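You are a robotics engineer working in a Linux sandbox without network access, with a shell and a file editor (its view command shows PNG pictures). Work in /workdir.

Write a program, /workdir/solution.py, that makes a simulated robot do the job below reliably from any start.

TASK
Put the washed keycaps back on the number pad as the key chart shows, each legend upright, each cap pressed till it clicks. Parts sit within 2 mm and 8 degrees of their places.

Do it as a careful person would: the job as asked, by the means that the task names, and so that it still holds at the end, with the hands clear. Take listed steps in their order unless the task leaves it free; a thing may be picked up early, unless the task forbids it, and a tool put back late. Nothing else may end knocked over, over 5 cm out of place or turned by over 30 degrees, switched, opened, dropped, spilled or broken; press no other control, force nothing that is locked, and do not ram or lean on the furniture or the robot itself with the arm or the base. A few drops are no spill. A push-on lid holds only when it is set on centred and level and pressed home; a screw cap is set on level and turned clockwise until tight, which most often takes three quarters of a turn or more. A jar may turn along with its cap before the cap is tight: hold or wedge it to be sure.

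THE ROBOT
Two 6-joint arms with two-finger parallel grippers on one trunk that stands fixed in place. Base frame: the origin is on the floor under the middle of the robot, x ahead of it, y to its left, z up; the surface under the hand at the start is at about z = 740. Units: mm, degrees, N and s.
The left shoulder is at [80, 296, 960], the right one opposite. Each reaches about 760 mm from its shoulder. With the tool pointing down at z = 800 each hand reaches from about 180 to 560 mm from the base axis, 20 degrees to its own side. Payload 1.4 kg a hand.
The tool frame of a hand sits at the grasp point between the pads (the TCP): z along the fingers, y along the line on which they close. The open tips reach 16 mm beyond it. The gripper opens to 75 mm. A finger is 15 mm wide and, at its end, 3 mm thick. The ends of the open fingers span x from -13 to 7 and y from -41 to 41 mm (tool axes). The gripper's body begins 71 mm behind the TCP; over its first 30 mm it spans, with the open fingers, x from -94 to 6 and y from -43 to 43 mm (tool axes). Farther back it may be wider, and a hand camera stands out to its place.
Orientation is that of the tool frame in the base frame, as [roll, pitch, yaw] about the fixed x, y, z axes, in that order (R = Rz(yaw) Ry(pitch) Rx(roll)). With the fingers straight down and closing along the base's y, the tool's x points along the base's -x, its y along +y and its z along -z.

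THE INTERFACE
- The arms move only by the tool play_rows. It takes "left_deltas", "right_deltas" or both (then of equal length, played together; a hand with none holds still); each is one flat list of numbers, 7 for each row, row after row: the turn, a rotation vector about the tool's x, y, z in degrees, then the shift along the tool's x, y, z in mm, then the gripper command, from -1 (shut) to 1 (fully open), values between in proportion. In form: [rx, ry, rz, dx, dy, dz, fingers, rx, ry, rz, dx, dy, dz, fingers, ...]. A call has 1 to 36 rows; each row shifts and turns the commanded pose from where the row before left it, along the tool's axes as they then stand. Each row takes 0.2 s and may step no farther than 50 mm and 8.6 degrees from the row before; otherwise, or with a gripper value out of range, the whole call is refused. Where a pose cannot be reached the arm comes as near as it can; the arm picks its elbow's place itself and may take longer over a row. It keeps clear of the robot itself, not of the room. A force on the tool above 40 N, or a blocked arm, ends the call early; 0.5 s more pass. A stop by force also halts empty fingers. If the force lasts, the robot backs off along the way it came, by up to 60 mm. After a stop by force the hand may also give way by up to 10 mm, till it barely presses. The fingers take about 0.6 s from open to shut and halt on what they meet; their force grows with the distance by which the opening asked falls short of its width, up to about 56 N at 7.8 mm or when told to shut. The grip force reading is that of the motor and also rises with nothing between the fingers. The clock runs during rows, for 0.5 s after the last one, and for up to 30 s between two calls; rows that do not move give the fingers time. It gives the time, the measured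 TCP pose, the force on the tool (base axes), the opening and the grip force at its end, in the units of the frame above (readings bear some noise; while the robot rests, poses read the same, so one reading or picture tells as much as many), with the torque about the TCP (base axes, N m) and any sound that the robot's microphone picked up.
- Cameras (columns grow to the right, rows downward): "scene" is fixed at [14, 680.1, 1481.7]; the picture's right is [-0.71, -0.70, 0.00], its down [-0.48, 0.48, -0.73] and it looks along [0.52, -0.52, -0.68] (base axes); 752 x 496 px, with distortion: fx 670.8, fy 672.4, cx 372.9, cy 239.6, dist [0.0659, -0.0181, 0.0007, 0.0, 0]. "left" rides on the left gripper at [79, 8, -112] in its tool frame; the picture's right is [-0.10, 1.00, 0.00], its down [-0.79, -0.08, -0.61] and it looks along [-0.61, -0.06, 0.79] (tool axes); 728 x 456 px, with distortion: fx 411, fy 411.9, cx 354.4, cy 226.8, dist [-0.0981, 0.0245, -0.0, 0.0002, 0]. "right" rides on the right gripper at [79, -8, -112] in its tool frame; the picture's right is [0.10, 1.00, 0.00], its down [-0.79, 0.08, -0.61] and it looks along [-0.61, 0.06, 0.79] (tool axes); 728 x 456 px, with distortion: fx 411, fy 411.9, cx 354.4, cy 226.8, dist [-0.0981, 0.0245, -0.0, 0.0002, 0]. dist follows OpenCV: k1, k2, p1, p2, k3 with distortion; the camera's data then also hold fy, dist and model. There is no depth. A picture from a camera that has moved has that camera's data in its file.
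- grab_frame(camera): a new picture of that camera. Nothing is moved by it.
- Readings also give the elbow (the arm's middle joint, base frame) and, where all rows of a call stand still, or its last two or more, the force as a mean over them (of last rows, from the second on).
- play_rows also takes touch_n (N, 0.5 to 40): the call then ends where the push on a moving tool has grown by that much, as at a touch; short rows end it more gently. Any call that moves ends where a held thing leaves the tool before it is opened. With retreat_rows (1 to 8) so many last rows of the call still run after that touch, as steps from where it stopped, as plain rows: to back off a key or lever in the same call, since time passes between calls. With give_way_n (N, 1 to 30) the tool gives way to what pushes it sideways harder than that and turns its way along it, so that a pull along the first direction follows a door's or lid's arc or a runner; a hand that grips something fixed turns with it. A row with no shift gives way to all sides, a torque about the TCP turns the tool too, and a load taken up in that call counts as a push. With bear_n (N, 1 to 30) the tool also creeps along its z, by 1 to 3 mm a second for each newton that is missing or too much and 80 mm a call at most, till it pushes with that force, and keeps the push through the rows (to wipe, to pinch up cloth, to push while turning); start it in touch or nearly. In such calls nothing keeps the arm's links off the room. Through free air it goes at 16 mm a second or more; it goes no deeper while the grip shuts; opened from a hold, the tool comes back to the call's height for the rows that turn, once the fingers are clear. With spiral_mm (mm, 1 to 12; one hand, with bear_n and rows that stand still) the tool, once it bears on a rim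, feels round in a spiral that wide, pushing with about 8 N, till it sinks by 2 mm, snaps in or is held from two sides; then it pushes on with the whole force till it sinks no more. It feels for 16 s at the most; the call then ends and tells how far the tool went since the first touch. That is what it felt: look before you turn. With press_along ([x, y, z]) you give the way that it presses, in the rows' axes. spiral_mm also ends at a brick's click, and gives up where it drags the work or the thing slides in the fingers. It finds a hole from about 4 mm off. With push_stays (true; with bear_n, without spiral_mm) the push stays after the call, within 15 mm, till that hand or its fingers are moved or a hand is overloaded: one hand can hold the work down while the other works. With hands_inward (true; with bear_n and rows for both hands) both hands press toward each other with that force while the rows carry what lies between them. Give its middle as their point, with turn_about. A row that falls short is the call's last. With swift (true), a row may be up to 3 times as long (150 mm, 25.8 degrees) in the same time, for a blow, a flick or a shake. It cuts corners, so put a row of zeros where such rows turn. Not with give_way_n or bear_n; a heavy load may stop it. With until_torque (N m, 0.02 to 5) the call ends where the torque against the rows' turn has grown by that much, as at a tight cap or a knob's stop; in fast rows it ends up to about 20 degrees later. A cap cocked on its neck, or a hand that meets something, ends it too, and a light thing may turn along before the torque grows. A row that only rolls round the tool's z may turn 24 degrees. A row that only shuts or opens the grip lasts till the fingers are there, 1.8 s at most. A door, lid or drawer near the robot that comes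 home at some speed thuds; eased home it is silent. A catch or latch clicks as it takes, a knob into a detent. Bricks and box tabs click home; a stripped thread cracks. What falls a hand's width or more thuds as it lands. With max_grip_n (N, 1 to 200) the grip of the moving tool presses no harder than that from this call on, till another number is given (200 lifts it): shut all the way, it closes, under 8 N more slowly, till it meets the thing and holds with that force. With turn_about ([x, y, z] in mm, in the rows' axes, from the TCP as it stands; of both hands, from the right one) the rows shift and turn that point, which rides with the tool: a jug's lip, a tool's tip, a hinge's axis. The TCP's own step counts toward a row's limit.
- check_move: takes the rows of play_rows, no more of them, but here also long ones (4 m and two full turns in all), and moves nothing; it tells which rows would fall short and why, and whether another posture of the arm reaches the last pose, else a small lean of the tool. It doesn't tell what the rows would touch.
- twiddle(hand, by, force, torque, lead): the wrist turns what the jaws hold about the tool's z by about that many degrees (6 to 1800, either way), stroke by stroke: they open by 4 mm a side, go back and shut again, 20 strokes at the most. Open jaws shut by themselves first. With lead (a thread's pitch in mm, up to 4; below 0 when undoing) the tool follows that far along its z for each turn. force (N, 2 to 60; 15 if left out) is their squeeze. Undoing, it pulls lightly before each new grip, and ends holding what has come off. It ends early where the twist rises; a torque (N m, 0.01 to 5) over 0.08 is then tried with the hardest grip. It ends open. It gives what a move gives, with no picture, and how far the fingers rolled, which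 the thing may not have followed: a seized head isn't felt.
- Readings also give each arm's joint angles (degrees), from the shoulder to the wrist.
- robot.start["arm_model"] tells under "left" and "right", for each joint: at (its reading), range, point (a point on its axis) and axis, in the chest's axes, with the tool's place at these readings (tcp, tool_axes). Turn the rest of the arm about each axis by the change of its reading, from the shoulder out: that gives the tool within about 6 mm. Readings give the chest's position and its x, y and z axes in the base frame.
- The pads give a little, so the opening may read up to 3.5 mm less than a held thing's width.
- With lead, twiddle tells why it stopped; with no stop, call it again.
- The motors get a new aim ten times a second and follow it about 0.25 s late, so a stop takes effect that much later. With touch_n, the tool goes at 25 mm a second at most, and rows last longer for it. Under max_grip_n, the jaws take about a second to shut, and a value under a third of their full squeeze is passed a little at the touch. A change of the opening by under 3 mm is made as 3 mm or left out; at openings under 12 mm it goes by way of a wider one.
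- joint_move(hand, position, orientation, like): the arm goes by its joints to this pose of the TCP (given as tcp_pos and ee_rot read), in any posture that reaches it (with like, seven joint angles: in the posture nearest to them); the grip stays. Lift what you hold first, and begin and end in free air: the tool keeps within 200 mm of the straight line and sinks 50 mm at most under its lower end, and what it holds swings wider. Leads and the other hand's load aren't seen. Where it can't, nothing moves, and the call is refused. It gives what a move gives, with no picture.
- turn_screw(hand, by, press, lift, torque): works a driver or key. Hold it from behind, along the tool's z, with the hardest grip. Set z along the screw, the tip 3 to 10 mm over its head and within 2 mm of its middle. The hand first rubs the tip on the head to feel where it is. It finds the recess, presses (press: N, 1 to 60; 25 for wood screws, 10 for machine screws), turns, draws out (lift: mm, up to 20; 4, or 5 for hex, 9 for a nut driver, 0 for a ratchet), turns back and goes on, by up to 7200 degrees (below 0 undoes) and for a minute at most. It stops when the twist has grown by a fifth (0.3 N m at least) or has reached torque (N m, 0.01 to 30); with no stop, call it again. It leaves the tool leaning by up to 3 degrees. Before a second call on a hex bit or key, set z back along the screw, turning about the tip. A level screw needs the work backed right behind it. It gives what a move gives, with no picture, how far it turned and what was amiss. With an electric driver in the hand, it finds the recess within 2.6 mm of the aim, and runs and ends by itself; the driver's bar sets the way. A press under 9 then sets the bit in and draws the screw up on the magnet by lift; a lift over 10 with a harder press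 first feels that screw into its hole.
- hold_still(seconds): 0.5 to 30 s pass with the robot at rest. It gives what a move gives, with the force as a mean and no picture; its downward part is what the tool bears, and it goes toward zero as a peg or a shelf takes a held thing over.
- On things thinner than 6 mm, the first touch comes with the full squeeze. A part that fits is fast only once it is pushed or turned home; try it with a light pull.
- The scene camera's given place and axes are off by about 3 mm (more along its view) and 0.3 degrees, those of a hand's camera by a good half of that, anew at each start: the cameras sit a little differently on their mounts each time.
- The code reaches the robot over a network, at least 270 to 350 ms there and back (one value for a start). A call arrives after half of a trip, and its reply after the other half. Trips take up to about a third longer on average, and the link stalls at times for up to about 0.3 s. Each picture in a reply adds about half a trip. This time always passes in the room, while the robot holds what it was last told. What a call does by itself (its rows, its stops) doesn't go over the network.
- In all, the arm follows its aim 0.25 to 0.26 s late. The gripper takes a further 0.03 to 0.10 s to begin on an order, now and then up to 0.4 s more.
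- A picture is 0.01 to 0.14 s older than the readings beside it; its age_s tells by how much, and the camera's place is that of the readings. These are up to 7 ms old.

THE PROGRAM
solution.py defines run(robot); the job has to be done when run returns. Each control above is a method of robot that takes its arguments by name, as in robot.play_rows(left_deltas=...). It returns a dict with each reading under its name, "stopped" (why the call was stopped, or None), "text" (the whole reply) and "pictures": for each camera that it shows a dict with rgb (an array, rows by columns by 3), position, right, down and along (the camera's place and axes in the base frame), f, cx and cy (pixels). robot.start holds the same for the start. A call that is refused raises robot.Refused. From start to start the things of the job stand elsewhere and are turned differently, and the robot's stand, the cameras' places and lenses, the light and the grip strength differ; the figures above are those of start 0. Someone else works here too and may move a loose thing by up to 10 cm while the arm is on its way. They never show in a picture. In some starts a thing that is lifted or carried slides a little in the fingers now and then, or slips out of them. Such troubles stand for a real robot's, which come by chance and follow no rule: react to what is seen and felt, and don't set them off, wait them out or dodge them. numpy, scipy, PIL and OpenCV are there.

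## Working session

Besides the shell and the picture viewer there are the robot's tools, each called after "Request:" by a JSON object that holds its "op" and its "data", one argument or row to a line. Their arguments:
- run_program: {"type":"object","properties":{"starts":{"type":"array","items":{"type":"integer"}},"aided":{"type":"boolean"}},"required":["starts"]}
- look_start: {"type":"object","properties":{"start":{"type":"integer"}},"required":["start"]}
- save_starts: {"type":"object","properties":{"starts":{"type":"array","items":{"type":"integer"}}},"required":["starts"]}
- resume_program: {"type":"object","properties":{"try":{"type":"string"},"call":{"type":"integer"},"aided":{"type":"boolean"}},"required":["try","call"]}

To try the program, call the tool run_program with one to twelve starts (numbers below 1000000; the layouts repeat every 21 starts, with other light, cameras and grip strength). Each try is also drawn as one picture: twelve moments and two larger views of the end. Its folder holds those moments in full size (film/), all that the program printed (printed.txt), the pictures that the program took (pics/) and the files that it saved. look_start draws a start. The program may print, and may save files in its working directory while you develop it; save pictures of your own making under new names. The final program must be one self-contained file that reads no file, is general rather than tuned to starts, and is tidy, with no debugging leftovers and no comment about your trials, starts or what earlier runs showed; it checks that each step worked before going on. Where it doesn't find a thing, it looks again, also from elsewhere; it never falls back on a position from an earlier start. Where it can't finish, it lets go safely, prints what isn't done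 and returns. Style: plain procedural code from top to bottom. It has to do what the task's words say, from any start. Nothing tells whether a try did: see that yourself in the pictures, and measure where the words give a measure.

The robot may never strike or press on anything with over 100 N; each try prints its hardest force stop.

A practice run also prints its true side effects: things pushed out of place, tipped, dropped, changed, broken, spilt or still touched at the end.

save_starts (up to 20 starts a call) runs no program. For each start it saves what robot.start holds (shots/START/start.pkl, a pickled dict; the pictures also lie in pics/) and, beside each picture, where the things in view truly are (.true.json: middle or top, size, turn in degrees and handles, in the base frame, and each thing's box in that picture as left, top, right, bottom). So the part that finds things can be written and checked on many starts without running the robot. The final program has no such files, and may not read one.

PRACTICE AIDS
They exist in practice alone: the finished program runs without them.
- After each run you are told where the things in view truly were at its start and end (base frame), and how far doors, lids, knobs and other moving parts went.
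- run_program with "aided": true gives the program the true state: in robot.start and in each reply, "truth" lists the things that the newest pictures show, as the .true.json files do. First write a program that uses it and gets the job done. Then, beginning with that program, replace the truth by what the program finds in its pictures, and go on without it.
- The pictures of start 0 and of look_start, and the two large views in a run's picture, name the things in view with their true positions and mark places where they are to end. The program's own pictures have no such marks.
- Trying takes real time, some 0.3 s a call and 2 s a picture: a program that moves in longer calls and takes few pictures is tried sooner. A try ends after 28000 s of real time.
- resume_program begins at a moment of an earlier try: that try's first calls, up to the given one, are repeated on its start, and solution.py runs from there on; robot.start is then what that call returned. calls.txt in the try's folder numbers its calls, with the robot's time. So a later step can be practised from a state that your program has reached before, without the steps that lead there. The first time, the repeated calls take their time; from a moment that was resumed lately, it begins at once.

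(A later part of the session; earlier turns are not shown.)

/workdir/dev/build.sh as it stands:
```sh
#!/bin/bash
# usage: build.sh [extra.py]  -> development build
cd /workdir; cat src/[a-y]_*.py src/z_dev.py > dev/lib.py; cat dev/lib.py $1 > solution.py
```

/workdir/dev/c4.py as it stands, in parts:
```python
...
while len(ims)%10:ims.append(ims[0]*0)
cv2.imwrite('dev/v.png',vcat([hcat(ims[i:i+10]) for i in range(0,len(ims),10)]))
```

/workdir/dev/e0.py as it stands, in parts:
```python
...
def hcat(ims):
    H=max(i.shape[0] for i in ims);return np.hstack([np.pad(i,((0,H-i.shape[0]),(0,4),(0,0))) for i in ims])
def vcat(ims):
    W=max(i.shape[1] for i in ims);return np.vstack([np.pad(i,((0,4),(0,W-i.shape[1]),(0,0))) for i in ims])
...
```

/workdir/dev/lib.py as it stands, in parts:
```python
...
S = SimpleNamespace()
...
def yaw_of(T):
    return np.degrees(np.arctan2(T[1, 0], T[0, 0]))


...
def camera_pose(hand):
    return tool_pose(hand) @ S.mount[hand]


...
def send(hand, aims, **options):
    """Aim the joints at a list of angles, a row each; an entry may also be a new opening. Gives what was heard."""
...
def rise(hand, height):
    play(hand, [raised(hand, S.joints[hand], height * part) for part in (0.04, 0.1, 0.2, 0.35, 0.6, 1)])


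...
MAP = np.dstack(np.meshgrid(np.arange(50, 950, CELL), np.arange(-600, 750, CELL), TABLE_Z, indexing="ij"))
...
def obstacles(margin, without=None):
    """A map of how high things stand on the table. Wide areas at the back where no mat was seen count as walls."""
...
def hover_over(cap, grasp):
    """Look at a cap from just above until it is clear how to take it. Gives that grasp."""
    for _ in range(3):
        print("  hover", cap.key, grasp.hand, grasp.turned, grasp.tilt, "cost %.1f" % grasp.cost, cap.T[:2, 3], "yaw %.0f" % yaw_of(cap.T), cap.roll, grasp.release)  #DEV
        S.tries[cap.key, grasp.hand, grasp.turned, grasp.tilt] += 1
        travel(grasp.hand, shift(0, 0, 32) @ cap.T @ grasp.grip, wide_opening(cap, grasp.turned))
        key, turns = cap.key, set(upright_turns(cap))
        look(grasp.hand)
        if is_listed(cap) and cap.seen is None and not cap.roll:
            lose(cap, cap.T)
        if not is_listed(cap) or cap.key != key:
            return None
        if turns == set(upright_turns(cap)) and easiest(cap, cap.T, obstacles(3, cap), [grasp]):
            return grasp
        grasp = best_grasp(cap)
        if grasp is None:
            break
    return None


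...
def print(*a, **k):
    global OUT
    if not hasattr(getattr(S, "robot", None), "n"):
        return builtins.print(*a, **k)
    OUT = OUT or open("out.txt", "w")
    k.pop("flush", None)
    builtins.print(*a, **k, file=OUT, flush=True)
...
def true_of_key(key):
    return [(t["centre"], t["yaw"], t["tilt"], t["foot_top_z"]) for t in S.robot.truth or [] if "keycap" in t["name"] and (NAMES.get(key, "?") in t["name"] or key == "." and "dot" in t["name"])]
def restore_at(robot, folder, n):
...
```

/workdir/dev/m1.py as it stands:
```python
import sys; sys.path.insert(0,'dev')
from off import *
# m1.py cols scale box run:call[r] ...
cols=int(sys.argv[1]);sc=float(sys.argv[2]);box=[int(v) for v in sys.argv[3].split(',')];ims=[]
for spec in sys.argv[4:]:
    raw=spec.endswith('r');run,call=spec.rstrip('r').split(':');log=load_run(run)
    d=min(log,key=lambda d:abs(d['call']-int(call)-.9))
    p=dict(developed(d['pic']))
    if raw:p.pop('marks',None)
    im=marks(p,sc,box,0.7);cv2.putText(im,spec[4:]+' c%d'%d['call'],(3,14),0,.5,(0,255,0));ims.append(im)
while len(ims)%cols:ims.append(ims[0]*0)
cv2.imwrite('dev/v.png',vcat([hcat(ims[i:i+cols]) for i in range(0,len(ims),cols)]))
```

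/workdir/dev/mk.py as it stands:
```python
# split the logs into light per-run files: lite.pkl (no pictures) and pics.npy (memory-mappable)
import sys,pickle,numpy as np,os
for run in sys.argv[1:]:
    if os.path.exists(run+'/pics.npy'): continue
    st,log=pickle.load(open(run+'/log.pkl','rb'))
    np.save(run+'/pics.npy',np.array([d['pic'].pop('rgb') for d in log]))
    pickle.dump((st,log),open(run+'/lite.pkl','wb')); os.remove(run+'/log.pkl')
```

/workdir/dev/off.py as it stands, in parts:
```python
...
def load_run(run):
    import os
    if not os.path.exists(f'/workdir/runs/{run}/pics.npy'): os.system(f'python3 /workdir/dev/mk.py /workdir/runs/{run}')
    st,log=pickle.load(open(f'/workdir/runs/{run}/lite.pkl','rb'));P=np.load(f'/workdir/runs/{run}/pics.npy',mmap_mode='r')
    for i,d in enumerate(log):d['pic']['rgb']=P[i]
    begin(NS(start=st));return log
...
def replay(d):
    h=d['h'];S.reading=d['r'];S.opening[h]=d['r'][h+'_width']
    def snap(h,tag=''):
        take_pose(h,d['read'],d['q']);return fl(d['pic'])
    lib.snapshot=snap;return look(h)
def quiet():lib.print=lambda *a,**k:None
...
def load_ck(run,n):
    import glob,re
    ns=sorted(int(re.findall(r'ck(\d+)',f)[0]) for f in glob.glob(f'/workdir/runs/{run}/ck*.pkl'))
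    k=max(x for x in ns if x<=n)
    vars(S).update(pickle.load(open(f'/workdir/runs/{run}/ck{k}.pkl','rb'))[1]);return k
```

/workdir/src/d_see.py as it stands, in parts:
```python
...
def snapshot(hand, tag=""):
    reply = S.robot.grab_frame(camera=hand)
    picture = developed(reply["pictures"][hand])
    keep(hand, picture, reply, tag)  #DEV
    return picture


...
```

```bash
cd /workdir && cat > dev/w1.py <<'E'
import sys; sys.path.insert(0,'dev')
from off import *
ims=[]
for run,n in [a.split(':') for a in sys.argv[1:]]:
    log=load_run(run);k=load_ck(run,int(n));quiet()
    h,w=obstacles(4)
    im=np.zeros(MAP.shape[:2]+(3,),'u1');im[S.bare]=(60,130,60);im[w>0]+=np.array((0,0,110),'u1');im[h>0]=(255,255,255)
    im=cv2.resize(im[120:340,100:480][::-1,::-1].copy(),None,fx=1.7,fy=1.7,interpolation=cv2.INTER_NEAREST)
    for x in range(400,900,100):
        r=int((340-(x-50)/2.5)*1.7);cv2.line(im,(0,r),(20,r),(0,255,255));cv2.putText(im,str(x),(22,r+4),0,.35,(0,255,255))
    for y in range(-300,600,100):
        c=int((480-(y+600)/2.5)*1.7);cv2.putText(im,str(y),(c-10,370),0,.35,(0,255,255))
    cv2.putText(im,run+':%d'%k,(60,14),0,.5,(0,255,255));ims.append(im)
    print(run,[(c.key,c.T[:2,3].round(),round(yaw_of(c.T))) for c in S.caps if c.T[0,3]>600])
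while len(ims)%2:ims.append(ims[0]*0)
cv2.imwrite('dev/v.png',vcat([hcat(ims[i:i+2]) for i in range(0,len(ims),2)]))
E
python3 dev/w1.py 033_start4:830 033_start14:730 033_start17:840 033_start15:810 033_start13:506 033_start7:498; python3 - <<'E'
import cv2,numpy as np
ims=[cv2.resize(cv2.imread(f'/workdir/shots/{s}/pics/000_scene.png'),None,fx=.85,fy=.85) for s in (4,14,17,15)]
cv2.imwrite('/workdir/dev/v2.png',np.vstack([np.hstack(ims[:2]),np.hstack(ims[2:])]))
E
```

```text
033_start4 [('Enter', array([681., 257.]), 34), (None, array([657.,  24.]), -5), (None, array([830., 124.]), 84), (None, array([669., 255.]), 34), (None, array([665., 113.]), 176), (None, array([681., 139.]), 87)]
033_start14 [('1', array([724., 423.]), 74), (None, array([703., 409.]), 63), (None, array([690., 254.]), 19), (None, array([681., 107.]), -2), (None, array([785., 773.]), 1)]
033_start17 [(None, array([680.,   2.]), 175), ('6', array([737., 264.]), 79), (None, array([722., 265.]), -7), (None, array([668., 175.]), 20), (None, array([ 691., -232.]), -5)]
033_start15 [(None, array([ 728., -187.]), 65), (None, array([695.,  78.]), 5), (None, array([686., 228.]), 19), ('/', array([794., 334.]), 4)]
033_start13 [('9', array([ 630., -142.]), 31), ('.', array([ 643., -188.]), 68), (None, array([ 637., -154.]), 26), (None, array([661., -58.]), 69)]
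033_start7 [('7', array([741., -96.]), 65), (None, array([695., 100.]), 1)]
```

View /workdir/dev/v.png

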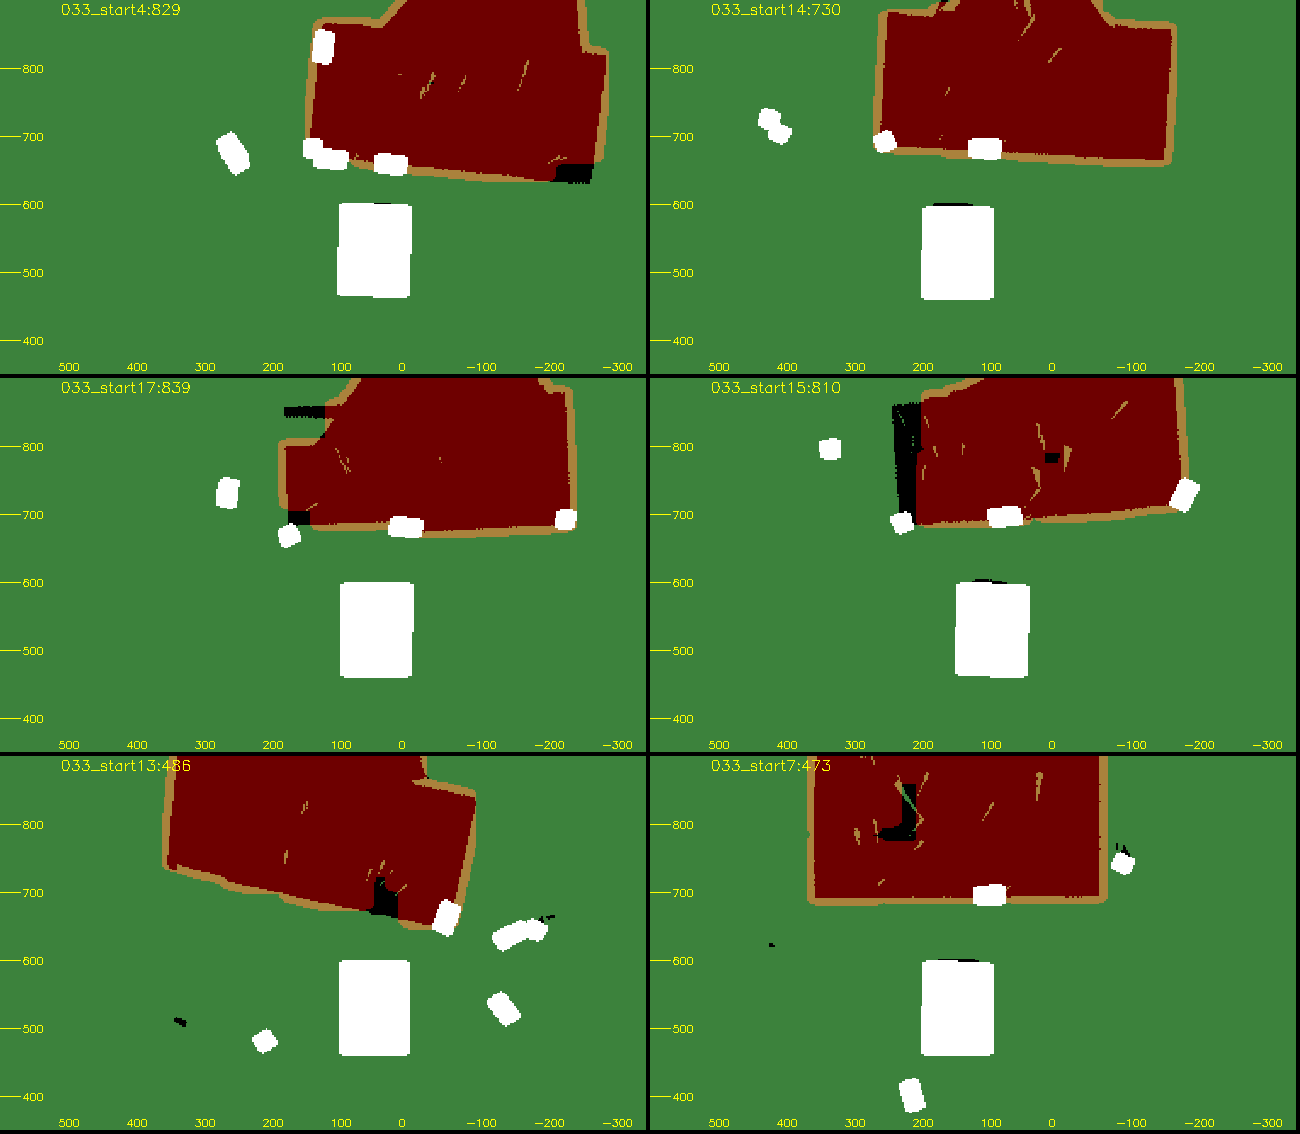

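View /workdir/dev/v2.png

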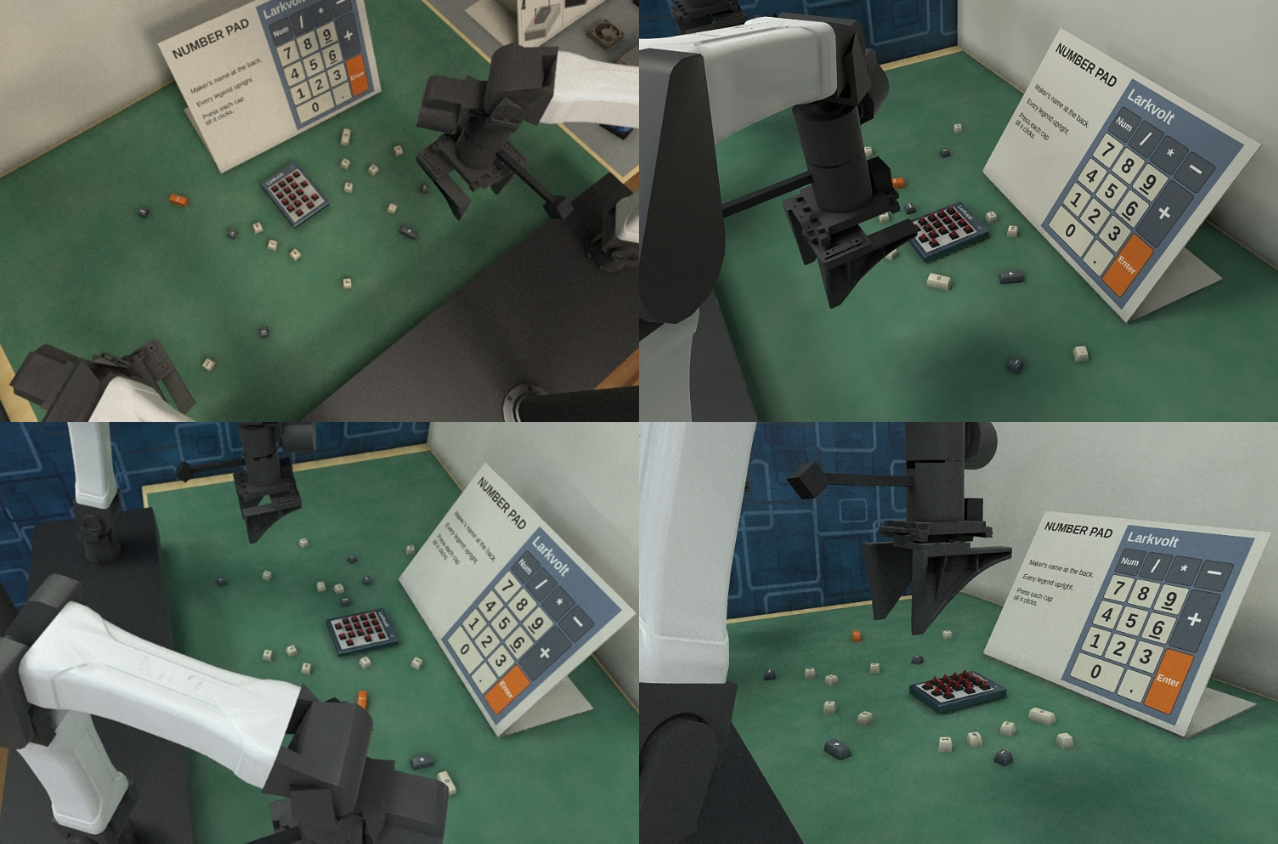

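```bash
cd /workdir && awk '/RAKE/{f=1} f' runs/033_start15/out.txt | grep -v "checkpoint" | head -46 | cut -c1-250;  echo; awk '/RAKE/{f=1} f' runs/033_start7/out.txt | grep -v "checkpoint\|miss\|went" | head -75 | cut -c1-250
```

```text
  RAKE / left cost 7.0 [772.94 334.76] [790.12 336.15 747.  ] [ 0.83 -0.26 -0.5 ] [([783.0, 333.0, 746.0], 94.0, 0, [740.0, 752.0])]
   #620 t 1429 r 33 rows p [291.6, -469.7, 949.7] aim-q [-0.   -0.19  0.02 -0.19 -0.07  0.25] F [1.9, -1.3, 0.3] w 74.9 0.1 
      went [-0.82  0.12 -0.74] [ 0.    0.19 -0.02  0.19  0.07 -0.25]
   #621 t 1437 l 34 rows p [781.8, 326.2, 755.8] aim-q [-0.   -0.73 -0.06 -0.11  0.15  0.  ] F [-6.9, -0.4, -0.1] w 0.0 0.1 
      went [-3.   -0.59 -9.8 ] [ 0.    0.73  0.06  0.11 -0.15 -0.  ]
  RAKE / left cost 7.0 [772.94 334.76] [790.12 336.15 747.  ] [ 0.83 -0.26 -0.5 ] [([783.0, 333.0, 746.0], 94.0, 0, [740.0, 752.0])]
   #623 t 1440 l  7 rows p [782.7, 327.2, 759.5] aim-q [ 0.03 -0.34 -0.28  0.08 -0.03 -0.02] F [-4.5, 0.1, -0.3] w 0.0 0.2 
      went [-2.09  0.41 -6.09] [-0.03  0.34  0.28 -0.08  0.03  0.02]
      reach [-0.17 -0.06 -0.04  0.09 -1.02 -0.55]
   #625 t 1443 l  9 rows p [781.8, 326.7, 751.4] aim-q [ 0.07 -0.14 -0.46 -0.24  0.28  0.09] F [-2.9, 0.1, -0.4] w 0.0 0.0 
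      miss [-0.07  0.14  0.46  0.24 -0.28 -0.09]
      reach [-0.04 -0.08  0.12  0.53 -1.4   2.11]
   #626 t 1446 l  9 rows p [783.2, 326.5, 755.4] aim-q [-0.03 -0.03 -0.12 -0.62 -0.01 -0.19] F [-2.4, -0.4, -0.1] w 0.0 0.0 
      miss [ 0.03 -0.04  0.05  0.54  0.01  0.19]
      reach [ 0.13 -0.12  0.04  0.41 -0.7   0.72]
   #627 t 1449 l 11 rows p [787.6, 326.6, 746.5] aim-q [-0.02  2.14 -0.06 -0.2  -0.04  0.01] F [-8.6, -0.8, 6.0] w 0.0 0.0 
   #628 t 1452 l 13 rows p [738.8, 341.1, 736.6] aim-q [ 0.14 -0.47  0.33 -0.58  0.29  0.07] F [3.5, -0.2, -2.0] w 0.0 0.1 
   #629 t 1455 l  8 rows p [741.1, 341.4, 772.8] aim-q [ 0.02  0.29 -0.1   0.87  0.03 -0.03] F [2.2, 0.4, 0.0] w 0.0 0.0 
   LOSE / 0 [772.94 334.76 740.  ]
   #630 t 1462 l 29 rows p [641.6, 337.4, 815.7] aim-q [ 0.06  0.08 -1.21  0.67 -0.01  0.08] F [-6.2, 0.1, -2.0] w 74.5 0.0 
      went [-2.46  0.55 -5.22] [-0.06 -0.08  1.21 -0.67  0.01 -0.08]
  no grasp for / 0 [786.62 333.84]
  RAKE / left cost 16.4 [786.62 333.84] [792.35 338.76 747.  ] [ 0.83 -0.26 -0.5 ] [([788.0, 334.0, 746.0], 94.0, 0, [740.0, 752.0])]
   #633 t 1471 l 28 rows p [784.3, 328.2, 755.1] aim-q [-0.07 -0.83  0.01 -0.04  0.06 -0.02] F [-4.9, 0.1, 0.0] w 0.0 21.9 
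      went [ -2.94  -1.16 -10.38] [ 0.07  0.83 -0.01  0.04 -0.06  0.02]
  no grasp for / 0 [794.22 334.17]
EXPLORE left [347.34 340.27 867.83] worth 492 caps 4
   #635 t 1479 l 31 rows p [348.3, 339.3, 868.2] aim-q [ 0.06 -0.68  0.42 -0.23 -0.05 -0.04] F [1.7, -0.3, -1.6] w 74.9 0.0 
      went [ 0.27  0.47 -1.89] [-0.06  0.68 -0.42  0.23  0.05  0.04]
      pad 0.80 179 shown 0.8 [ 0.09  0.48 -0.62 -4.76  1.98 -2.07]
  no grasp for / 0 [794.22 334.17]
EXPLORE left [558.71 299.9  871.25] worth 276 caps 4
   #637 t 1484 l 14 rows p [553.0, 298.7, 861.4] aim-q [-0.05 -0.22 -0.25 -0.4  -0.07  0.12] F [0.4, -0.4, -1.1] w 74.9 0.0 
      went [-3.36 -0.08 -3.56] [ 0.05  0.22  0.25  0.4   0.07 -0.12]
  no grasp for / 0 [794.22 334.17]
EXPLORE left [347.34 259.53 867.83] worth 202 caps 4
   #639 t 1490 l 14 rows p [349.4, 262.4, 868.1] aim-q [ 0.1  -0.66  0.09  0.19  0.25 -0.09] F [-2.5, 1.0, -0.1] w 74.9 0.1 
      went [ 0.03 -0.29 -3.4 ] [-0.1   0.66 -0.09 -0.19 -0.25  0.09]
  no grasp for / 0 [794.22 334.17]
EXPLORE left [553.86 369.29 871.25] worth 152 caps 4
   #641 t 1494 l 14 rows p [549.2, 364.5, 861.5] aim-q [-0.03 -0.2  -0.44 -0.12 -0.23 -0.17] F [-6.6, -0.4, -1.8] w 74.9 0.1 
      went [-3.15 -0.03 -4.08] [0.03 0.2  0.44 0.12 0.23 0.17]
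  no grasp for / 0 [794.22 334.17]
EXPLORE left [553.86 369.29 871.25] worth 85 caps 4
   #643 t 1498 l  6 rows p [553.3, 364.4, 865.8] aim-q [ 0.03 -0.06  0.12  0.08  0.18  0.08] F [4.3, 0.2, 1.2] w 74.9 0.0 
      went [ 0.9  -0.08  0.24] [-0.03  0.06 -0.12 -0.08 -0.18 -0.08]

  RAKE 7 right cost 4.9 [740.73 -96.09] [757.07 -90.63 747.  ] [ 0.86 -0.05 -0.5 ] [([744.0, -96.0, 746.0], -117.0, 0, [740.0, 752.0])]
   #501 t 1053 l 23 rows p [295.7, 459.6, 954.1] aim-q [-0.18 -0.54  0.35 -0.1  -0.44 -0.41] F [2.2, 1.2, 0.3] w 75.2 0.1 
   #502 t 1060 r 32 rows p [744.4, -99.0, 762.3] aim-q [-0.02  0.12 -1.12 -0.03  0.23 -0.15] F [-2.4, 0.0, 0.1] w 0.0 31.8 
  RAKE 7 right cost 4.9 [740.73 -96.09] [757.07 -90.63 747.  ] [ 0.86 -0.05 -0.5 ] [([744.0, -96.0, 746.0], -117.0, 0, [740.0, 752.0])]
   #505 t 1064 r  6 rows p [748.0, -98.7, 767.5] aim-q [-0.02 -0.09 -0.05 -0.09 -0.01  0.09] F [-2.2, -2.1, 0.6] w 0.0 31.5 
      reach [-0.08 -0.05 -0.03  0.02 -0.34 -1.99]
   #507 t 1067 r  9 rows p [748.0, -98.0, 762.9] aim-q [-0.07  0.36 -0.24 -0.27 -0.02  0.07] F [1.3, 0.7, 0.2] w 0.0 31.5 
      reach [ 0.12 -0.01 -0.04 -0.33 -0.38 -0.52]
   #508 t 1070 r 11 rows p [751.3, -97.3, 749.6] aim-q [ 0.01  1.9   0.12  0.   -0.06 -0.05] F [-7.6, -1.5, 6.3] w 0.0 32.5 
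   #509 t 1073 r 12 rows p [702.8, -97.0, 739.5] aim-q [ 0.11 -0.54  0.22 -0.3   0.11 -0.07] F [1.6, 1.0, -0.9] w 0.0 31.4 
   #510 t 1076 r  8 rows p [704.0, -97.1, 771.1] aim-q [ 0.06 -0.14 -0.13  0.95  0.1   0.  ] F [-3.2, -0.4, 0.6] w 0.0 31.8 
   LOSE 7 0 [744.31 -94.79 740.  ]
   #512 t 1087 r 46 rows p [616.2, -125.8, 819.2] aim-q [ 0.11  0.34 -1.55  0.79  0.1   0.24] F [-5.6, -1.8, -1.0] w 75.2 0.1 
  no grasp for 7 0 [740.93 -97.07]
  RAKE 7 right cost 4.9 [740.93 -97.07] [757.28 -91.63 747.  ] [ 0.86 -0.05 -0.5 ] [([742.0, -96.0, 746.0], -117.0, 0, [740.0, 752.0])]
   #516 t 1101 r 50 rows p [746.8, -100.0, 762.8] aim-q [ 0.03 -0.4  -0.2   0.01  0.19 -0.03] F [0.6, 0.1, -0.4] w 0.0 0.1 
  RAKE 7 right cost 5.2 [742.18 -93.57] [758.51 -88.07 747.  ] [ 0.86 -0.05 -0.5 ] [([742.0, -96.0, 746.0], -117.0, 0, [740.0, 752.0])]
   #518 t 1104 r  6 rows p [750.7, -96.6, 767.9] aim-q [ 0.02 -0.36  0.45 -0.12 -0.08 -0.01] F [-8.3, -2.8, 1.3] w 0.0 0.0 
      reach [-0.01 -0.01  0.05  0.19  0.3  -2.17]
   #520 t 1107 r 10 rows p [747.4, -98.0, 754.4] aim-q [ 0.07 -0.33  0.09 -0.98 -0.01 -0.02] F [-8.1, -1.7, 2.4] w 0.0 0.1 
      reach [-0.34 -0.1   0.02  0.99 -1.31  2.44]
   #521 t 1110 r  9 rows p [749.2, -95.6, 760.1] aim-q [-0.02 -0.21  0.1  -0.7   0.22  0.03] F [-5.2, -2.4, 1.3] w 0.0 0.1 
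      reach [-0.12  0.07 -0.21 -0.33 -0.51  0.46]
   #522 t 1113 r 11 rows p [751.9, -94.8, 749.8] aim-q [-0.02  2.17 -0.39  0.14 -0.08 -0.12] F [-4.2, -0.4, 4.4] w 0.0 0.1 
   #523 t 1116 r 12 rows p [709.7, -92.7, 752.0] aim-q [ 0.08  0.07  0.34  0.96  0.05 -0.19] F [-2.7, -0.7, 1.1] w 0.0 0.0 
   #524 t 1119 r  8 rows p [711.0, -92.6, 784.9] aim-q [ 0.05 -0.   -0.01  0.61  0.11 -0.  ] F [-2.4, -0.4, 0.0] w 0.0 0.1 
   LOSE 7 0 [742.47 -94.56 740.  ]
   #526 t 1130 r 46 rows p [618.2, -125.0, 825.8] aim-q [ 0.15  0.23 -0.04  0.1   0.04  0.02] F [-5.7, -1.9, -0.6] w 75.2 0.0 
  no grasp for 7 0 [714.41 -99.88]
  RAKE 7 right cost 2.8 [714.41 -99.88] [727.84 -89.08 747.  ] [ 0.78  0.24 -0.57] [([715.0, -99.0, 746.0], -116.0, 0, [740.0, 752.0])]
   #529 t 1142 r 44 rows p [719.4, -101.4, 764.8] aim-q [-0.   -0.49 -0.29  0.34  0.02 -0.18] F [0.2, 0.1, -0.4] w 0.0 10.9 
  RAKE 7 right cost 2.8 [715.3  -96.47] [728.68 -85.62 747.  ] [ 0.78  0.24 -0.57] [([715.0, -99.0, 746.0], -116.0, 0, [740.0, 752.0])]
   #531 t 1144 r  6 rows p [718.5, -100.5, 765.2] aim-q [ 0.14  0.26 -1.38  0.67  0.07  0.22] F [6.3, 1.9, -1.5] w 0.0 10.6 
      reach [-0.15 -0.03 -0.03  0.64 -1.89 -0.85]
   #534 t 1148 r  9 rows p [720.1, -100.0, 758.9] aim-q [ 0.08 -0.12  0.07 -0.69 -0.05  0.08] F [4.9, 1.0, -1.0] w 0.0 10.8 
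      reach [ 0.21  0.16  0.    0.6  -1.05  1.13]
   #535 t 1150 r  4 rows p [719.9, -98.8, 759.3] aim-q [-0.02 -0.07  0.14 -0.83 -0.02  0.17] F [-4.2, -1.5, 0.8] w 0.0 10.8 
      reach [ 0.24  0.23 -0.15 -0.06 -0.99  0.99]
   #536 t 1153 r 11 rows p [723.9, -97.9, 749.9] aim-q [ 0.01  2.04 -0.02 -0.27  0.07 -0.01] F [-8.5, -1.3, 6.6] w 0.0 10.7 
   #537 t 1157 r 13 rows p [684.2, -110.1, 753.9] aim-q [0.05 0.08 0.55 0.93 0.1  0.11] F [6.3, 1.6, -1.3] w 0.0 10.8 
   #538 t 1159 r  8 rows p [685.6, -109.8, 785.0] aim-q [-0.01 -0.16 -0.13  1.03 -0.04  0.  ] F [1.9, 0.2, 0.1] w 0.0 10.3 
   LOSE 7 0 [714.75 -97.43 740.  ]
   #539 t 1165 r 24 rows p [586.8, -142.3, 816.7] aim-q [ 0.08 -0.29 -0.74  0.12  0.16  0.06] F [1.0, -0.3, -2.4] w 74.8 0.0 
CAP 7 time 1165 [([686.0, -109.0, 746.0], -110.0, 0, [740.0, 752.0])]
  hover 7 right 284 48 cost 9.4 [ 685.96 -110.13] yaw 70 0 None
   #541 t 1169 r 11 rows p [679.9, -115.6, 781.5] aim-q [-0.05 -0.58  0.12 -0.47 -0.02 -0.03] F [1.0, 0.3, -0.7] w 38.0 0.0 
      reach [ -0.14   0.29   0.03  -2.79  -0.93 -23.19]
   #543 t 1172 r  9 rows p [683.9, -114.5, 757.1] aim-q [ 0.    0.41 -0.52  0.15  0.05  0.05] F [7.8, 2.3, -0.3] w 38.0 0.1 
      reach [-0.03 -0.06 -0.02 -0.29 -0.05 -1.17]
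   #544 t 1174 r  4 rows p [682.7, -114.5, 755.7] aim-q [-0.02  0.07 -0.36  0.25 -0.   -0.01] F [6.6, 1.5, -1.5] w 38.0 0.1 
      reach [-0.01  0.    0.04 -1.06 -0.12  0.15]
  at cap [-0.97 -0.46  0.33] twist -0.2 lift -0.1
   #546 t 1177 r  1 rows p [682.8, -114.4, 755.6] aim-q [-0.03  0.01 -0.24  0.2  -0.01 -0.01] F [1.5, 0.3, 0.0] w 15.2 21.0 
  GRIP h 6.3 felt 6.0 21.0
      moved? [ 1. -3.] 0.31543016 None tip [0.   0.44 6.33] felt 6.0
      REFIT 0.86 38 turn [-1.53  0.28 -0.  ] tip [-0.    0.68  5.58] excess 0.6 [ 0.   -1.25] 0.70951176
   #548 t 1180 r  8 rows p [683.0, -114.5, 773.3] aim-q [ 0.01 -0.37 -0.3   0.78 -0.02 -0.01] F [3.4, 0.2, -1.2] w 16.0 7.6 
  set down 7 right [480.  30.] yaw 100 None
   #549 t 1184 r 16 rows p [478.1, 22.8, 772.8] aim-q [ 0.01 -0.58  0.05  0.12  0.04 -0.08] F [1.1, 1.2, -0.8] w 16.0 8.0 
      pad 0.66 426 shown 1.0 [ 0.07 -0.03 -0.3  -0.53  0.05 -0.84]
      held (0.716694, array([ 0., -1.])) w 16.0
   #551 t 1188 r 11 rows p [481.1, 25.3, 754.1] aim-q [-0.    1.96  0.07 -0.39 -0.07 -0.01] F [-4.8, -4.2, 6.2] w 16.0 7.4 
   #552 t 1189 r  3 rows p [480.9, 26.3, 755.0] aim-q [-0.09  0.09  0.02  0.   -0.   -0.03] F [-1.4, -1.7, 0.8] w 16.0 7.1 
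   #553 t 1190 r  1 rows p [480.9, 26.4, 755.1] aim-q [-0.1   0.09  0.04 -0.03 -0.01 -0.04] F [-1.0, -2.6, 0.6] w 37.6 0.0 
   #554 t 1193 r  8 rows p [482.1, 27.3, 784.1] aim-q [ 0.02 -0.24 -0.11  0.87  0.04  0.07] F [0.9, 0.7, -1.1] w 37.6 0.2 
CAP 7 time 1193 [([485.0, 32.0, 746.0], -84.0, 0, [740.0, 752.0])]
  hover 7 left 270 28 cost 0.4 [480.  30.] yaw 100 0 None
   #555 t 1200 r 32 rows p [292.4, -456.7, 951.9] aim-q [-0.22 -0.52 -0.43  0.02 -0.17  0.01] F [-0.1, 1.0, -1.9] w 37.6 0.0 
   #556 t 1206 l 28 rows p [478.8, 35.8, 792.1] aim-q [ 0.   -0.19 -0.16 -0.23  0.06 -0.05] F [-0.5, -0.2, -0.4] w 36.0 0.1 
      pad 0.67 458 shown 1.0 [-0.35 -0.01  0.31 -0.54 -1.09 -0.22]
      reach [  0.21   0.15  -1.85  -4.77   0.7  -48.26]
   #558 t 1210 l  8 rows p [486.6, 34.0, 764.1] aim-q [ 0.04  0.11 -0.02  0.35  0.07 -0.11] F [-2.6, 2.0, 0.0] w 36.0 0.0 
      reach [ 0.52 -0.2  -0.18  1.02 -1.04 -1.96]
   #559 t 1212 l  9 rows p [483.1, 35.4, 762.4] aim-q [-0.09  0.06 -0.07 -0.27  0.05 -0.14] F [1.7, -2.1, -0.5] w 36.0 0.0 
      reach [ 0.71  0.03 -0.1  -1.66  0.23  1.04]
```

```bash
cd /workdir && python3 dev/m1.py 3 0.6 0,0,728,456 033_start15:620 033_start15:623 033_start15:630 033_start15:632 033_start7:501 033_start7:504 033_start7:512 033_start7:515 033_start7:518 
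```

```text
(no output)
```

View /workdir/dev/v.png

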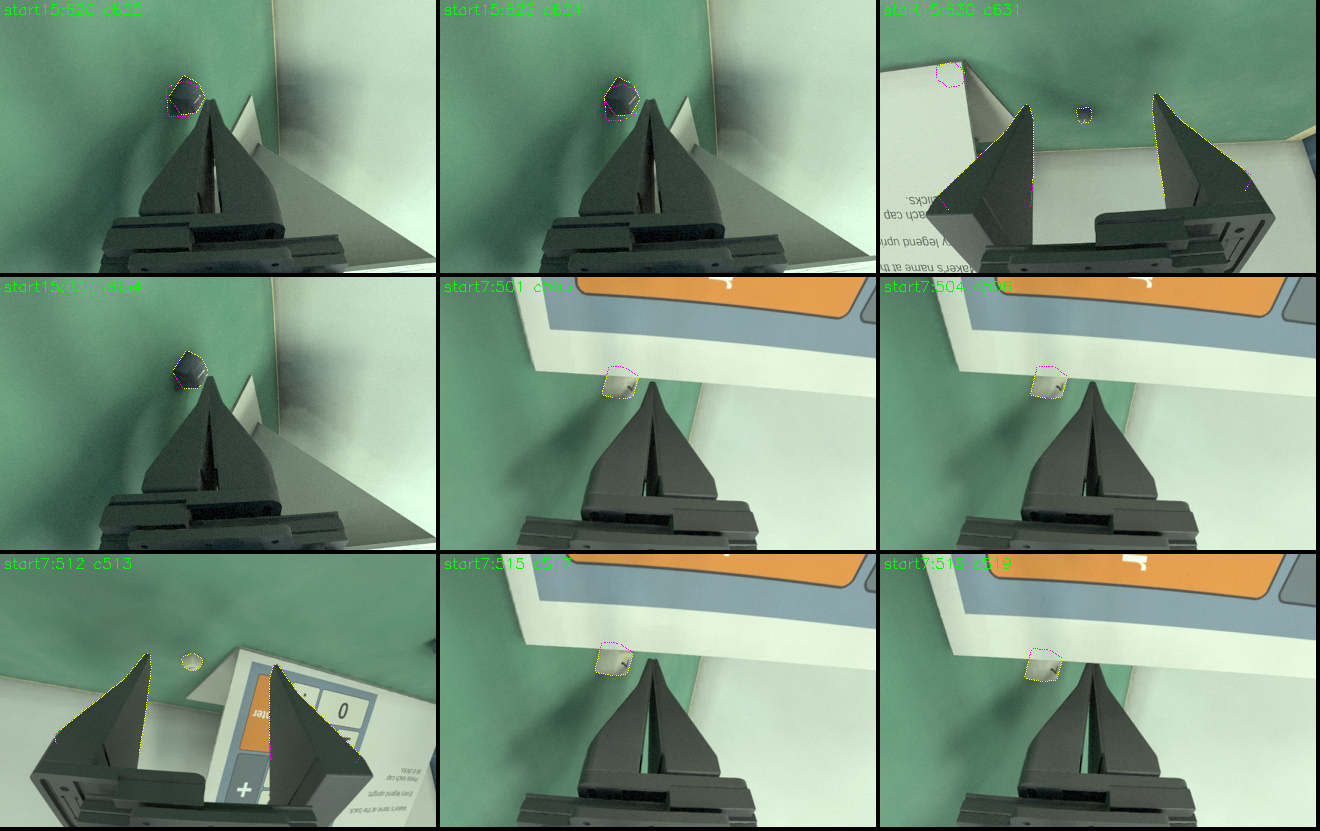

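```bash
cd /workdir && cat > dev/w2.py <<'E'
import sys; sys.path.insert(0,'dev')
from off import *
run,n=sys.argv[1],int(sys.argv[2]);log=load_run(run);k=load_ck(run,n)
fc=lib.fit_cap
def fit_cap(p,T,kind,roll,o,sp):
    s=fc(p,T,kind,roll,o,sp);W=camera_pose(H)@s.T
    print('   fit',kind,roll,'sh %.2f n %d'%(s.share,s.count),W[:3,3].round(1),'yaw %.0f'%yaw_of(W),'d %.0f'%norm(s.T[:3,3]),'from',(camera_pose(H)@T)[:3,3].round(1));return s
lib.fit_cap=fit_cap
for d in log:
    if k<d['call']<=n:
        H=d['h'];print('call',d['call']);replay(d)
        print([(c.key,c.kind,c.roll,c.T[:2,3].round(),round(yaw_of(c.T)),round(c.distance),c.read,c.seen is not None) for c in S.caps if norm(c.T[:2,3]-S.read[H][:2,3])<200])
E
python3 dev/w2.py 033_start15 624 | cut -c1-300;python3 dev/w2.py 033_start7 506 | cut -c1-300
```

```text
call 622
   fit - 0 sh 0.15 n 9 [779.8 338.6 740. ] yaw 62 d 152 from [778.6 338.1 739.7]
   fit - 0 sh 0.83 n 49 [787.3 333.  736.3] yaw 6 d 161 from [784.8 336.6 740. ]
[('/', '-', 0, array([773., 335.]), 62, 256, True, False), (None, '1', 0, array([686., 228.]), 19, 665, False, False)]
call 624
   fit - 0 sh 0.20 n 12 [779.6 337.8 742.1] yaw 61 d 154 from [779.9 337.5 742.1]
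   fit - 0 sh 0.75 n 42 [786.6 333.8 737. ] yaw 5 d 163 from [784.8 336.6 740. ]
[(None, '1', 0, array([686., 228.]), 19, 665, False, False), ('/', '-', 0, array([787., 334.]), 5, 163, True, True)]
call 503
   fit 1 0 sh 0.59 n 34 [744.2 -95.  738.6] yaw 63 d 157 from [743.  -93.6 739.7]
[('7', '1', 0, array([741., -96.]), 65, 278, True, False)]
call 506
   fit 1 0 sh 0.62 n 37 [744.3 -94.8 738.1] yaw 63 d 157 from [743.3 -93.2 739.5]
[('7', '1', 0, array([744., -95.]), 63, 157, True, True)]
```

```bash
cd /workdir && cat > dev/r3.py <<'E'
def run(robot):
    restore_at(robot, "033_start13", 676)
    h = "left"
    S.fresh[h] = 40
    send(h, [15.4]); send(h, [15.4] * 2)
    for z in (3, 3, 25):
        rise(h, z); snapshot(h); print(true_of_key("9"))
    import builtins; builtins.print(open("out.txt").read())
E
bash dev/build.sh dev/r3.py; ls runs/033_start13/ck6*
```

```text
runs/033_start13/ck625.pkl
runs/033_start13/ck63.pkl
runs/033_start13/ck656.pkl
runs/033_start13/ck681.pkl
```

Request:
{"op": "resume_program", "data": {
  "try": "033_start13",
  "call": 676,
  "aided": true
}}

```text
start 13: the program ran to its end; ended at 1526 s after 8 calls; force stops 0; side effects: np k8 is still touched; np k9 is still touched; np plus is still touched; picture: runs/034_start13/film.png
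truly, at the start (base frame, mm): num lock keycap middle [341.0, 299.0, 746.0], turned 86.0 degrees; slash keycap middle [402.0, 259.0, 746.0], turned -158.0 degrees; star keycap middle [557.0, -35.0, 746.0], turned -59.0 degrees; minus keycap middle [419.0, 77.0, 746.0], turned 69.0 degrees; digit seven keycap middle [483.0, -72.0, 746.0], turned 7.0 degrees; digit eight keycap middle [473.0, 232.0, 746.0], turned 81.0 degrees; digit nine keycap middle [612.0, -140.0, 746.0], turned 128.0 degrees; plus keycap middle [325.0, 79.0, 746.0], turned 121.0 degrees; digit four keycap middle [385.0, 190.0, 746.0], turned -120.0 degrees; digit five keycap middle [427.0, -29.0, 746.0], turned -4.0 degrees; digit six keycap middle [593.0, 221.0, 746.0], turned -159.0 degrees; digit one keycap middle [505.0, 334.0, 746.0], turned 68.0 degrees; digit two keycap middle [438.0, 32.0, 746.0], turned 82.0 degrees; digit three keycap middle [378.0, 144.0, 746.0], turned -135.0 degrees; enter keycap middle [488.0, 160.0, 746.0], turned -76.0 degrees; digit zero keycap middle [528.0, -144.0, 746.0], turned 36.0 degrees
truly, at the end (base frame, mm): num lock keycap middle [557.0, 79.0, 770.0], turned -91.0 degrees; slash keycap middle [557.0, 60.0, 770.0], turned -89.0 degrees; star keycap middle [557.0, 41.0, 770.0], turned -90.0 degrees; minus keycap middle [557.0, 22.0, 770.0], turned -91.0 degrees; digit seven keycap middle [538.0, 80.0, 770.0], turned -90.0 degrees; digit eight keycap middle [538.0, 61.0, 770.0], turned -89.0 degrees; digit nine keycap middle [538.0, 41.0, 770.0], turned -92.0 degrees; plus keycap middle [528.0, 23.0, 770.0], turned -91.0 degrees; digit four keycap middle [519.0, 80.0, 770.0], turned -90.0 degrees; digit five keycap middle [519.0, 61.0, 770.0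], turned -89.0 degrees; digit six keycap middle [519.0, 42.0, 770.0], turned -88.0 degrees; digit one keycap middle [500.0, 80.0, 770.0], turned -89.0 degrees; digit two keycap middle [500.0, 61.0, 770.0], turned -90.0 degrees; digit three keycap middle [500.0, 42.0, 770.0], turned -92.0 degrees; enter keycap middle [490.0, 23.0, 770.0], turned -91.0 degrees; digit zero keycap middle [481.0, 71.0, 770.0], turned 91.0 degrees
   #677 t 1516 l  1 rows p [542.0, 38.0, 786.7] aim-q [-0.12 -0.09  0.13 -0.09 -0.1  -0.02] F [-0.5, 0.0, 0.5] w 16.9 0.0 
   #678 t 1517 l  2 rows p [542.0, 38.0, 786.8] aim-q [-0.13 -0.   -0.04  0.09 -0.15 -0.02] F [-0.2, 0.1, 0.3] w 16.9 0.1 
   #679 t 1520 l  8 rows p [542.2, 38.3, 787.2] aim-q [ 0.06 -0.3  -0.03  0.29  0.07 -0.03] F [4.7, -3.0, 1.0] w 15.6 9.5 
[([543.0, 39.0, 770.0], -92.0, 0, [764.0, 776.0])]
   #681 t 1522 l  8 rows p [542.0, 38.0, 787.5] aim-q [-0.04 -0.33  0.01  0.23 -0.02 -0.04] F [3.6, -2.1, -0.3] w 15.6 9.5 
[([543.0, 39.0, 770.0], -92.0, 0, [764.0, 776.0])]
   #683 t 1525 l  8 rows p [536.7, 40.5, 789.2] aim-q [-0.   -2.65  0.12  0.33  0.17  0.03] F [10.0, -5.1, -5.0] w 15.6 9.8 
[([538.0, 41.0, 770.0], -92.0, 0, [764.0, 777.0])]
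```

```bash
cd /workdir && cat > dev/w3.py <<'E'
import sys,re
for d in sys.argv[1:]:
    L=[l for l in open(d+'/out.txt')];out=[]
    for i,l in enumerate(L):
        if 'clicked at' in l:
            R=[x for x in L[i-1:i+12] if x.startswith('   #')][:4]
            key=[x.split()[1] for x in L[i:i+20] if 'SEATED' in x][0]
            P=[[float(v) for v in re.search(r'p \[(.*?)\]',x).group(1).split(',')] for x in R]
            F=[[float(v) for v in re.search(r'F \[(.*?)\]',x).group(1).split(',')] for x in R]
            W=[float(re.search(r'w (\S+)',x).group(1)) for x in R]
            out.append('%s w%.1f %+.1f %+.1f dy%+.1f dz%.0f'%(key,W[1],W[2]-W[1],W[3]-W[1],P[2][1]-P[1][1],P[3][2]-P[2][2]))
    print(d[-8:],' | '.join(out))
E
python3 dev/w3.py runs/033_start{13,16,4,7,0}
```

```text
_start13 - w14.0 +3.2 +3.2 dy+0.0 dz25 | * w14.6 +2.8 +2.8 dy+0.6 dz26 | / w14.3 +3.1 +3.1 dy+0.2 dz29 | Num w14.3 +2.9 +2.9 dy+0.3 dz28 | + w14.3 +2.6 +2.6 dy+0.2 dz24 | 8 w14.3 +3.1 +3.1 dy+0.2 dz26 | 7 w13.8 +3.1 +3.1 dy+0.4 dz24 | 6 w13.8 +2.8 +2.8 dy+0.2 dz30 | 5 w13.8 +3.1 +3.1 dy+0.1 dz30 | 4 w14.3 +3.1 +3.1 dy+0.1 dz31 | Enter w14.0 +3.2 +3.2 dy+0.0 dz28 | 3 w14.0 +2.9 +2.9 dy-0.1 dz30 | 2 w14.3 +3.1 +3.1 dy+0.1 dz28 | 1 w13.8 +3.1 +3.1 dy+0.0 dz28 | 0 w32.8 +3.1 +2.8 dy+0.0 dz28 | 9 w14.3 +1.8 +1.8 dy-0.7 dz2 | . w13.8 +2.3 +3.1 dy+0.0 dz22
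_start16 - w14.2 +3.2 +3.2 dy+0.2 dz24 | * w13.6 +4.7 +1.8 dy+1.0 dz28 | / w13.9 +2.9 +2.9 dy+0.4 dz30 | Num w13.6 +2.9 +2.9 dy+0.0 dz30 | + w14.2 +3.2 +3.2 dy-0.2 dz28 | 9 w13.9 +3.2 +3.2 dy+0.3 dz26 | 8 w14.2 +2.9 +2.9 dy+0.3 dz28 | 7 w14.2 +2.9 +2.9 dy+0.2 dz31 | 6 w14.2 +2.9 +2.9 dy-0.3 dz30 | 5 w14.2 +2.9 +2.9 dy+0.5 dz31 | 4 w13.6 +2.9 +2.9 dy+0.2 dz26 | Enter w14.2 +4.6 +3.5 dy+0.0 dz31 | 3 w13.9 +2.9 +2.9 dy-0.4 dz28 | 2 w13.6 +2.9 +2.9 dy+0.1 dz27 | 1 w13.9 +4.7 +1.8 dy+0.7 dz29 | . w13.6 +2.9 +2.9 dy-0.3 dz27 | 0 w32.8 +3.2 +3.2 dy+0.5 dz30
3_start4 - w14.1 +3.2 +2.9 dy-0.1 dz25 | * w13.8 +2.8 +2.8 dy+0.3 dz27 | / w13.4 +3.2 +3.2 dy+0.0 dz26 | Num w14.1 +5.1 +2.2 dy+1.5 dz26 | + w14.4 +3.2 +2.9 dy+0.6 dz27 | 9 w13.8 +3.2 +3.2 dy+0.4 dz31 | 8 w13.8 +5.1 +1.9 dy+1.0 dz25 | 7 w14.4 +5.1 +4.5 dy+1.5 dz25 | 6 w14.1 +2.9 +2.9 dy+0.2 dz28 | 5 w14.1 +2.9 +2.9 dy+1.0 dz26 | 4 w14.1 +4.8 +1.6 dy+1.1 dz26 | 3 w13.8 +2.8 +2.8 dy+0.0 dz23 | 2 w14.4 +2.9 +2.9 dy+0.3 dz25 | 1 w14.1 +3.2 +3.2 dy+0.0 dz27 | . w14.4 +2.9 +2.9 dy+0.5 dz27 | 0 w33.3 +4.8 +3.8 dy+1.5 dz30
3_start7 - w13.6 +3.2 +3.2 dy+0.2 dz25 | * w13.6 +2.8 +2.8 dy-0.1 dz30 | / w14.0 +2.4 +2.4 dy+0.2 dz32 | Num w14.4 +6.0 +2.8 dy+1.3 dz25 | + w14.0 +3.2 +2.8 dy+0.1 dz30 | 9 w14.0 +2.8 +2.8 dy+0.2 dz31 | 8 w13.6 +2.4 +2.0 dy-0.2 dz28 | 6 w14.0 +2.8 +2.8 dy+0.0 dz30 | 5 w14.0 +2.8 +2.8 dy+0.2 dz29 | 4 w14.0 +3.2 +3.2 dy+0.6 dz29 | Enter w14.0 +2.8 +2.8 dy+0.0 dz29 | 3 w13.6 +3.2 +3.2 dy+0.2 dz28 | 2 w13.6 +3.2 +3.2 dy+0.1 dz28 | 1 w14.4 +2.8 +2.8 dy+0.0 dz27 | . w14.0 +2.0 +2.0 dy+0.2 dz32 | 0 w33.2 +2.8 +2.8 dy+0.2 dz31 | 7 w14.4 +2.8 +2.8 dy+0.4 dz26
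3_start0 - w13.7 +2.9 +2.9 dy-0.1 dz30 | * w13.9 +2.9 +2.9 dy+0.1 dz28 | / w14.1 +2.7 +2.7 dy+0.5 dz27 | Num w14.3 +2.9 +2.9 dy+0.5 dz30 | + w13.9 +3.1 +2.9 dy+0.0 dz29 | 9 w13.9 +3.1 +3.1 dy-0.2 dz29 | 8 w14.1 +2.9 +2.9 dy-0.2 dz32 | 7 w14.3 +2.9 +2.9 dy+0.4 dz30 | 6 w14.3 +2.9 +2.9 dy+0.4 dz31 | 5 w14.3 +2.9 +2.9 dy-0.3 dz28 | 4 w13.4 +3.2 +3.2 dy-0.1 dz31 | Enter w14.1 +2.9 +2.9 dy+0.4 dz28 | 3 w14.1 +2.9 +2.9 dy-0.7 dz30 | 2 w13.7 +3.1 +3.1 dy-0.3 dz30 | 1 w13.9 +3.1 +3.1 dy-0.1 dz29 | . w14.1 +2.9 +2.9 dy+1.0 dz30 | 0 w33.4 +2.9 +2.9 dy+0.4 dz30
```

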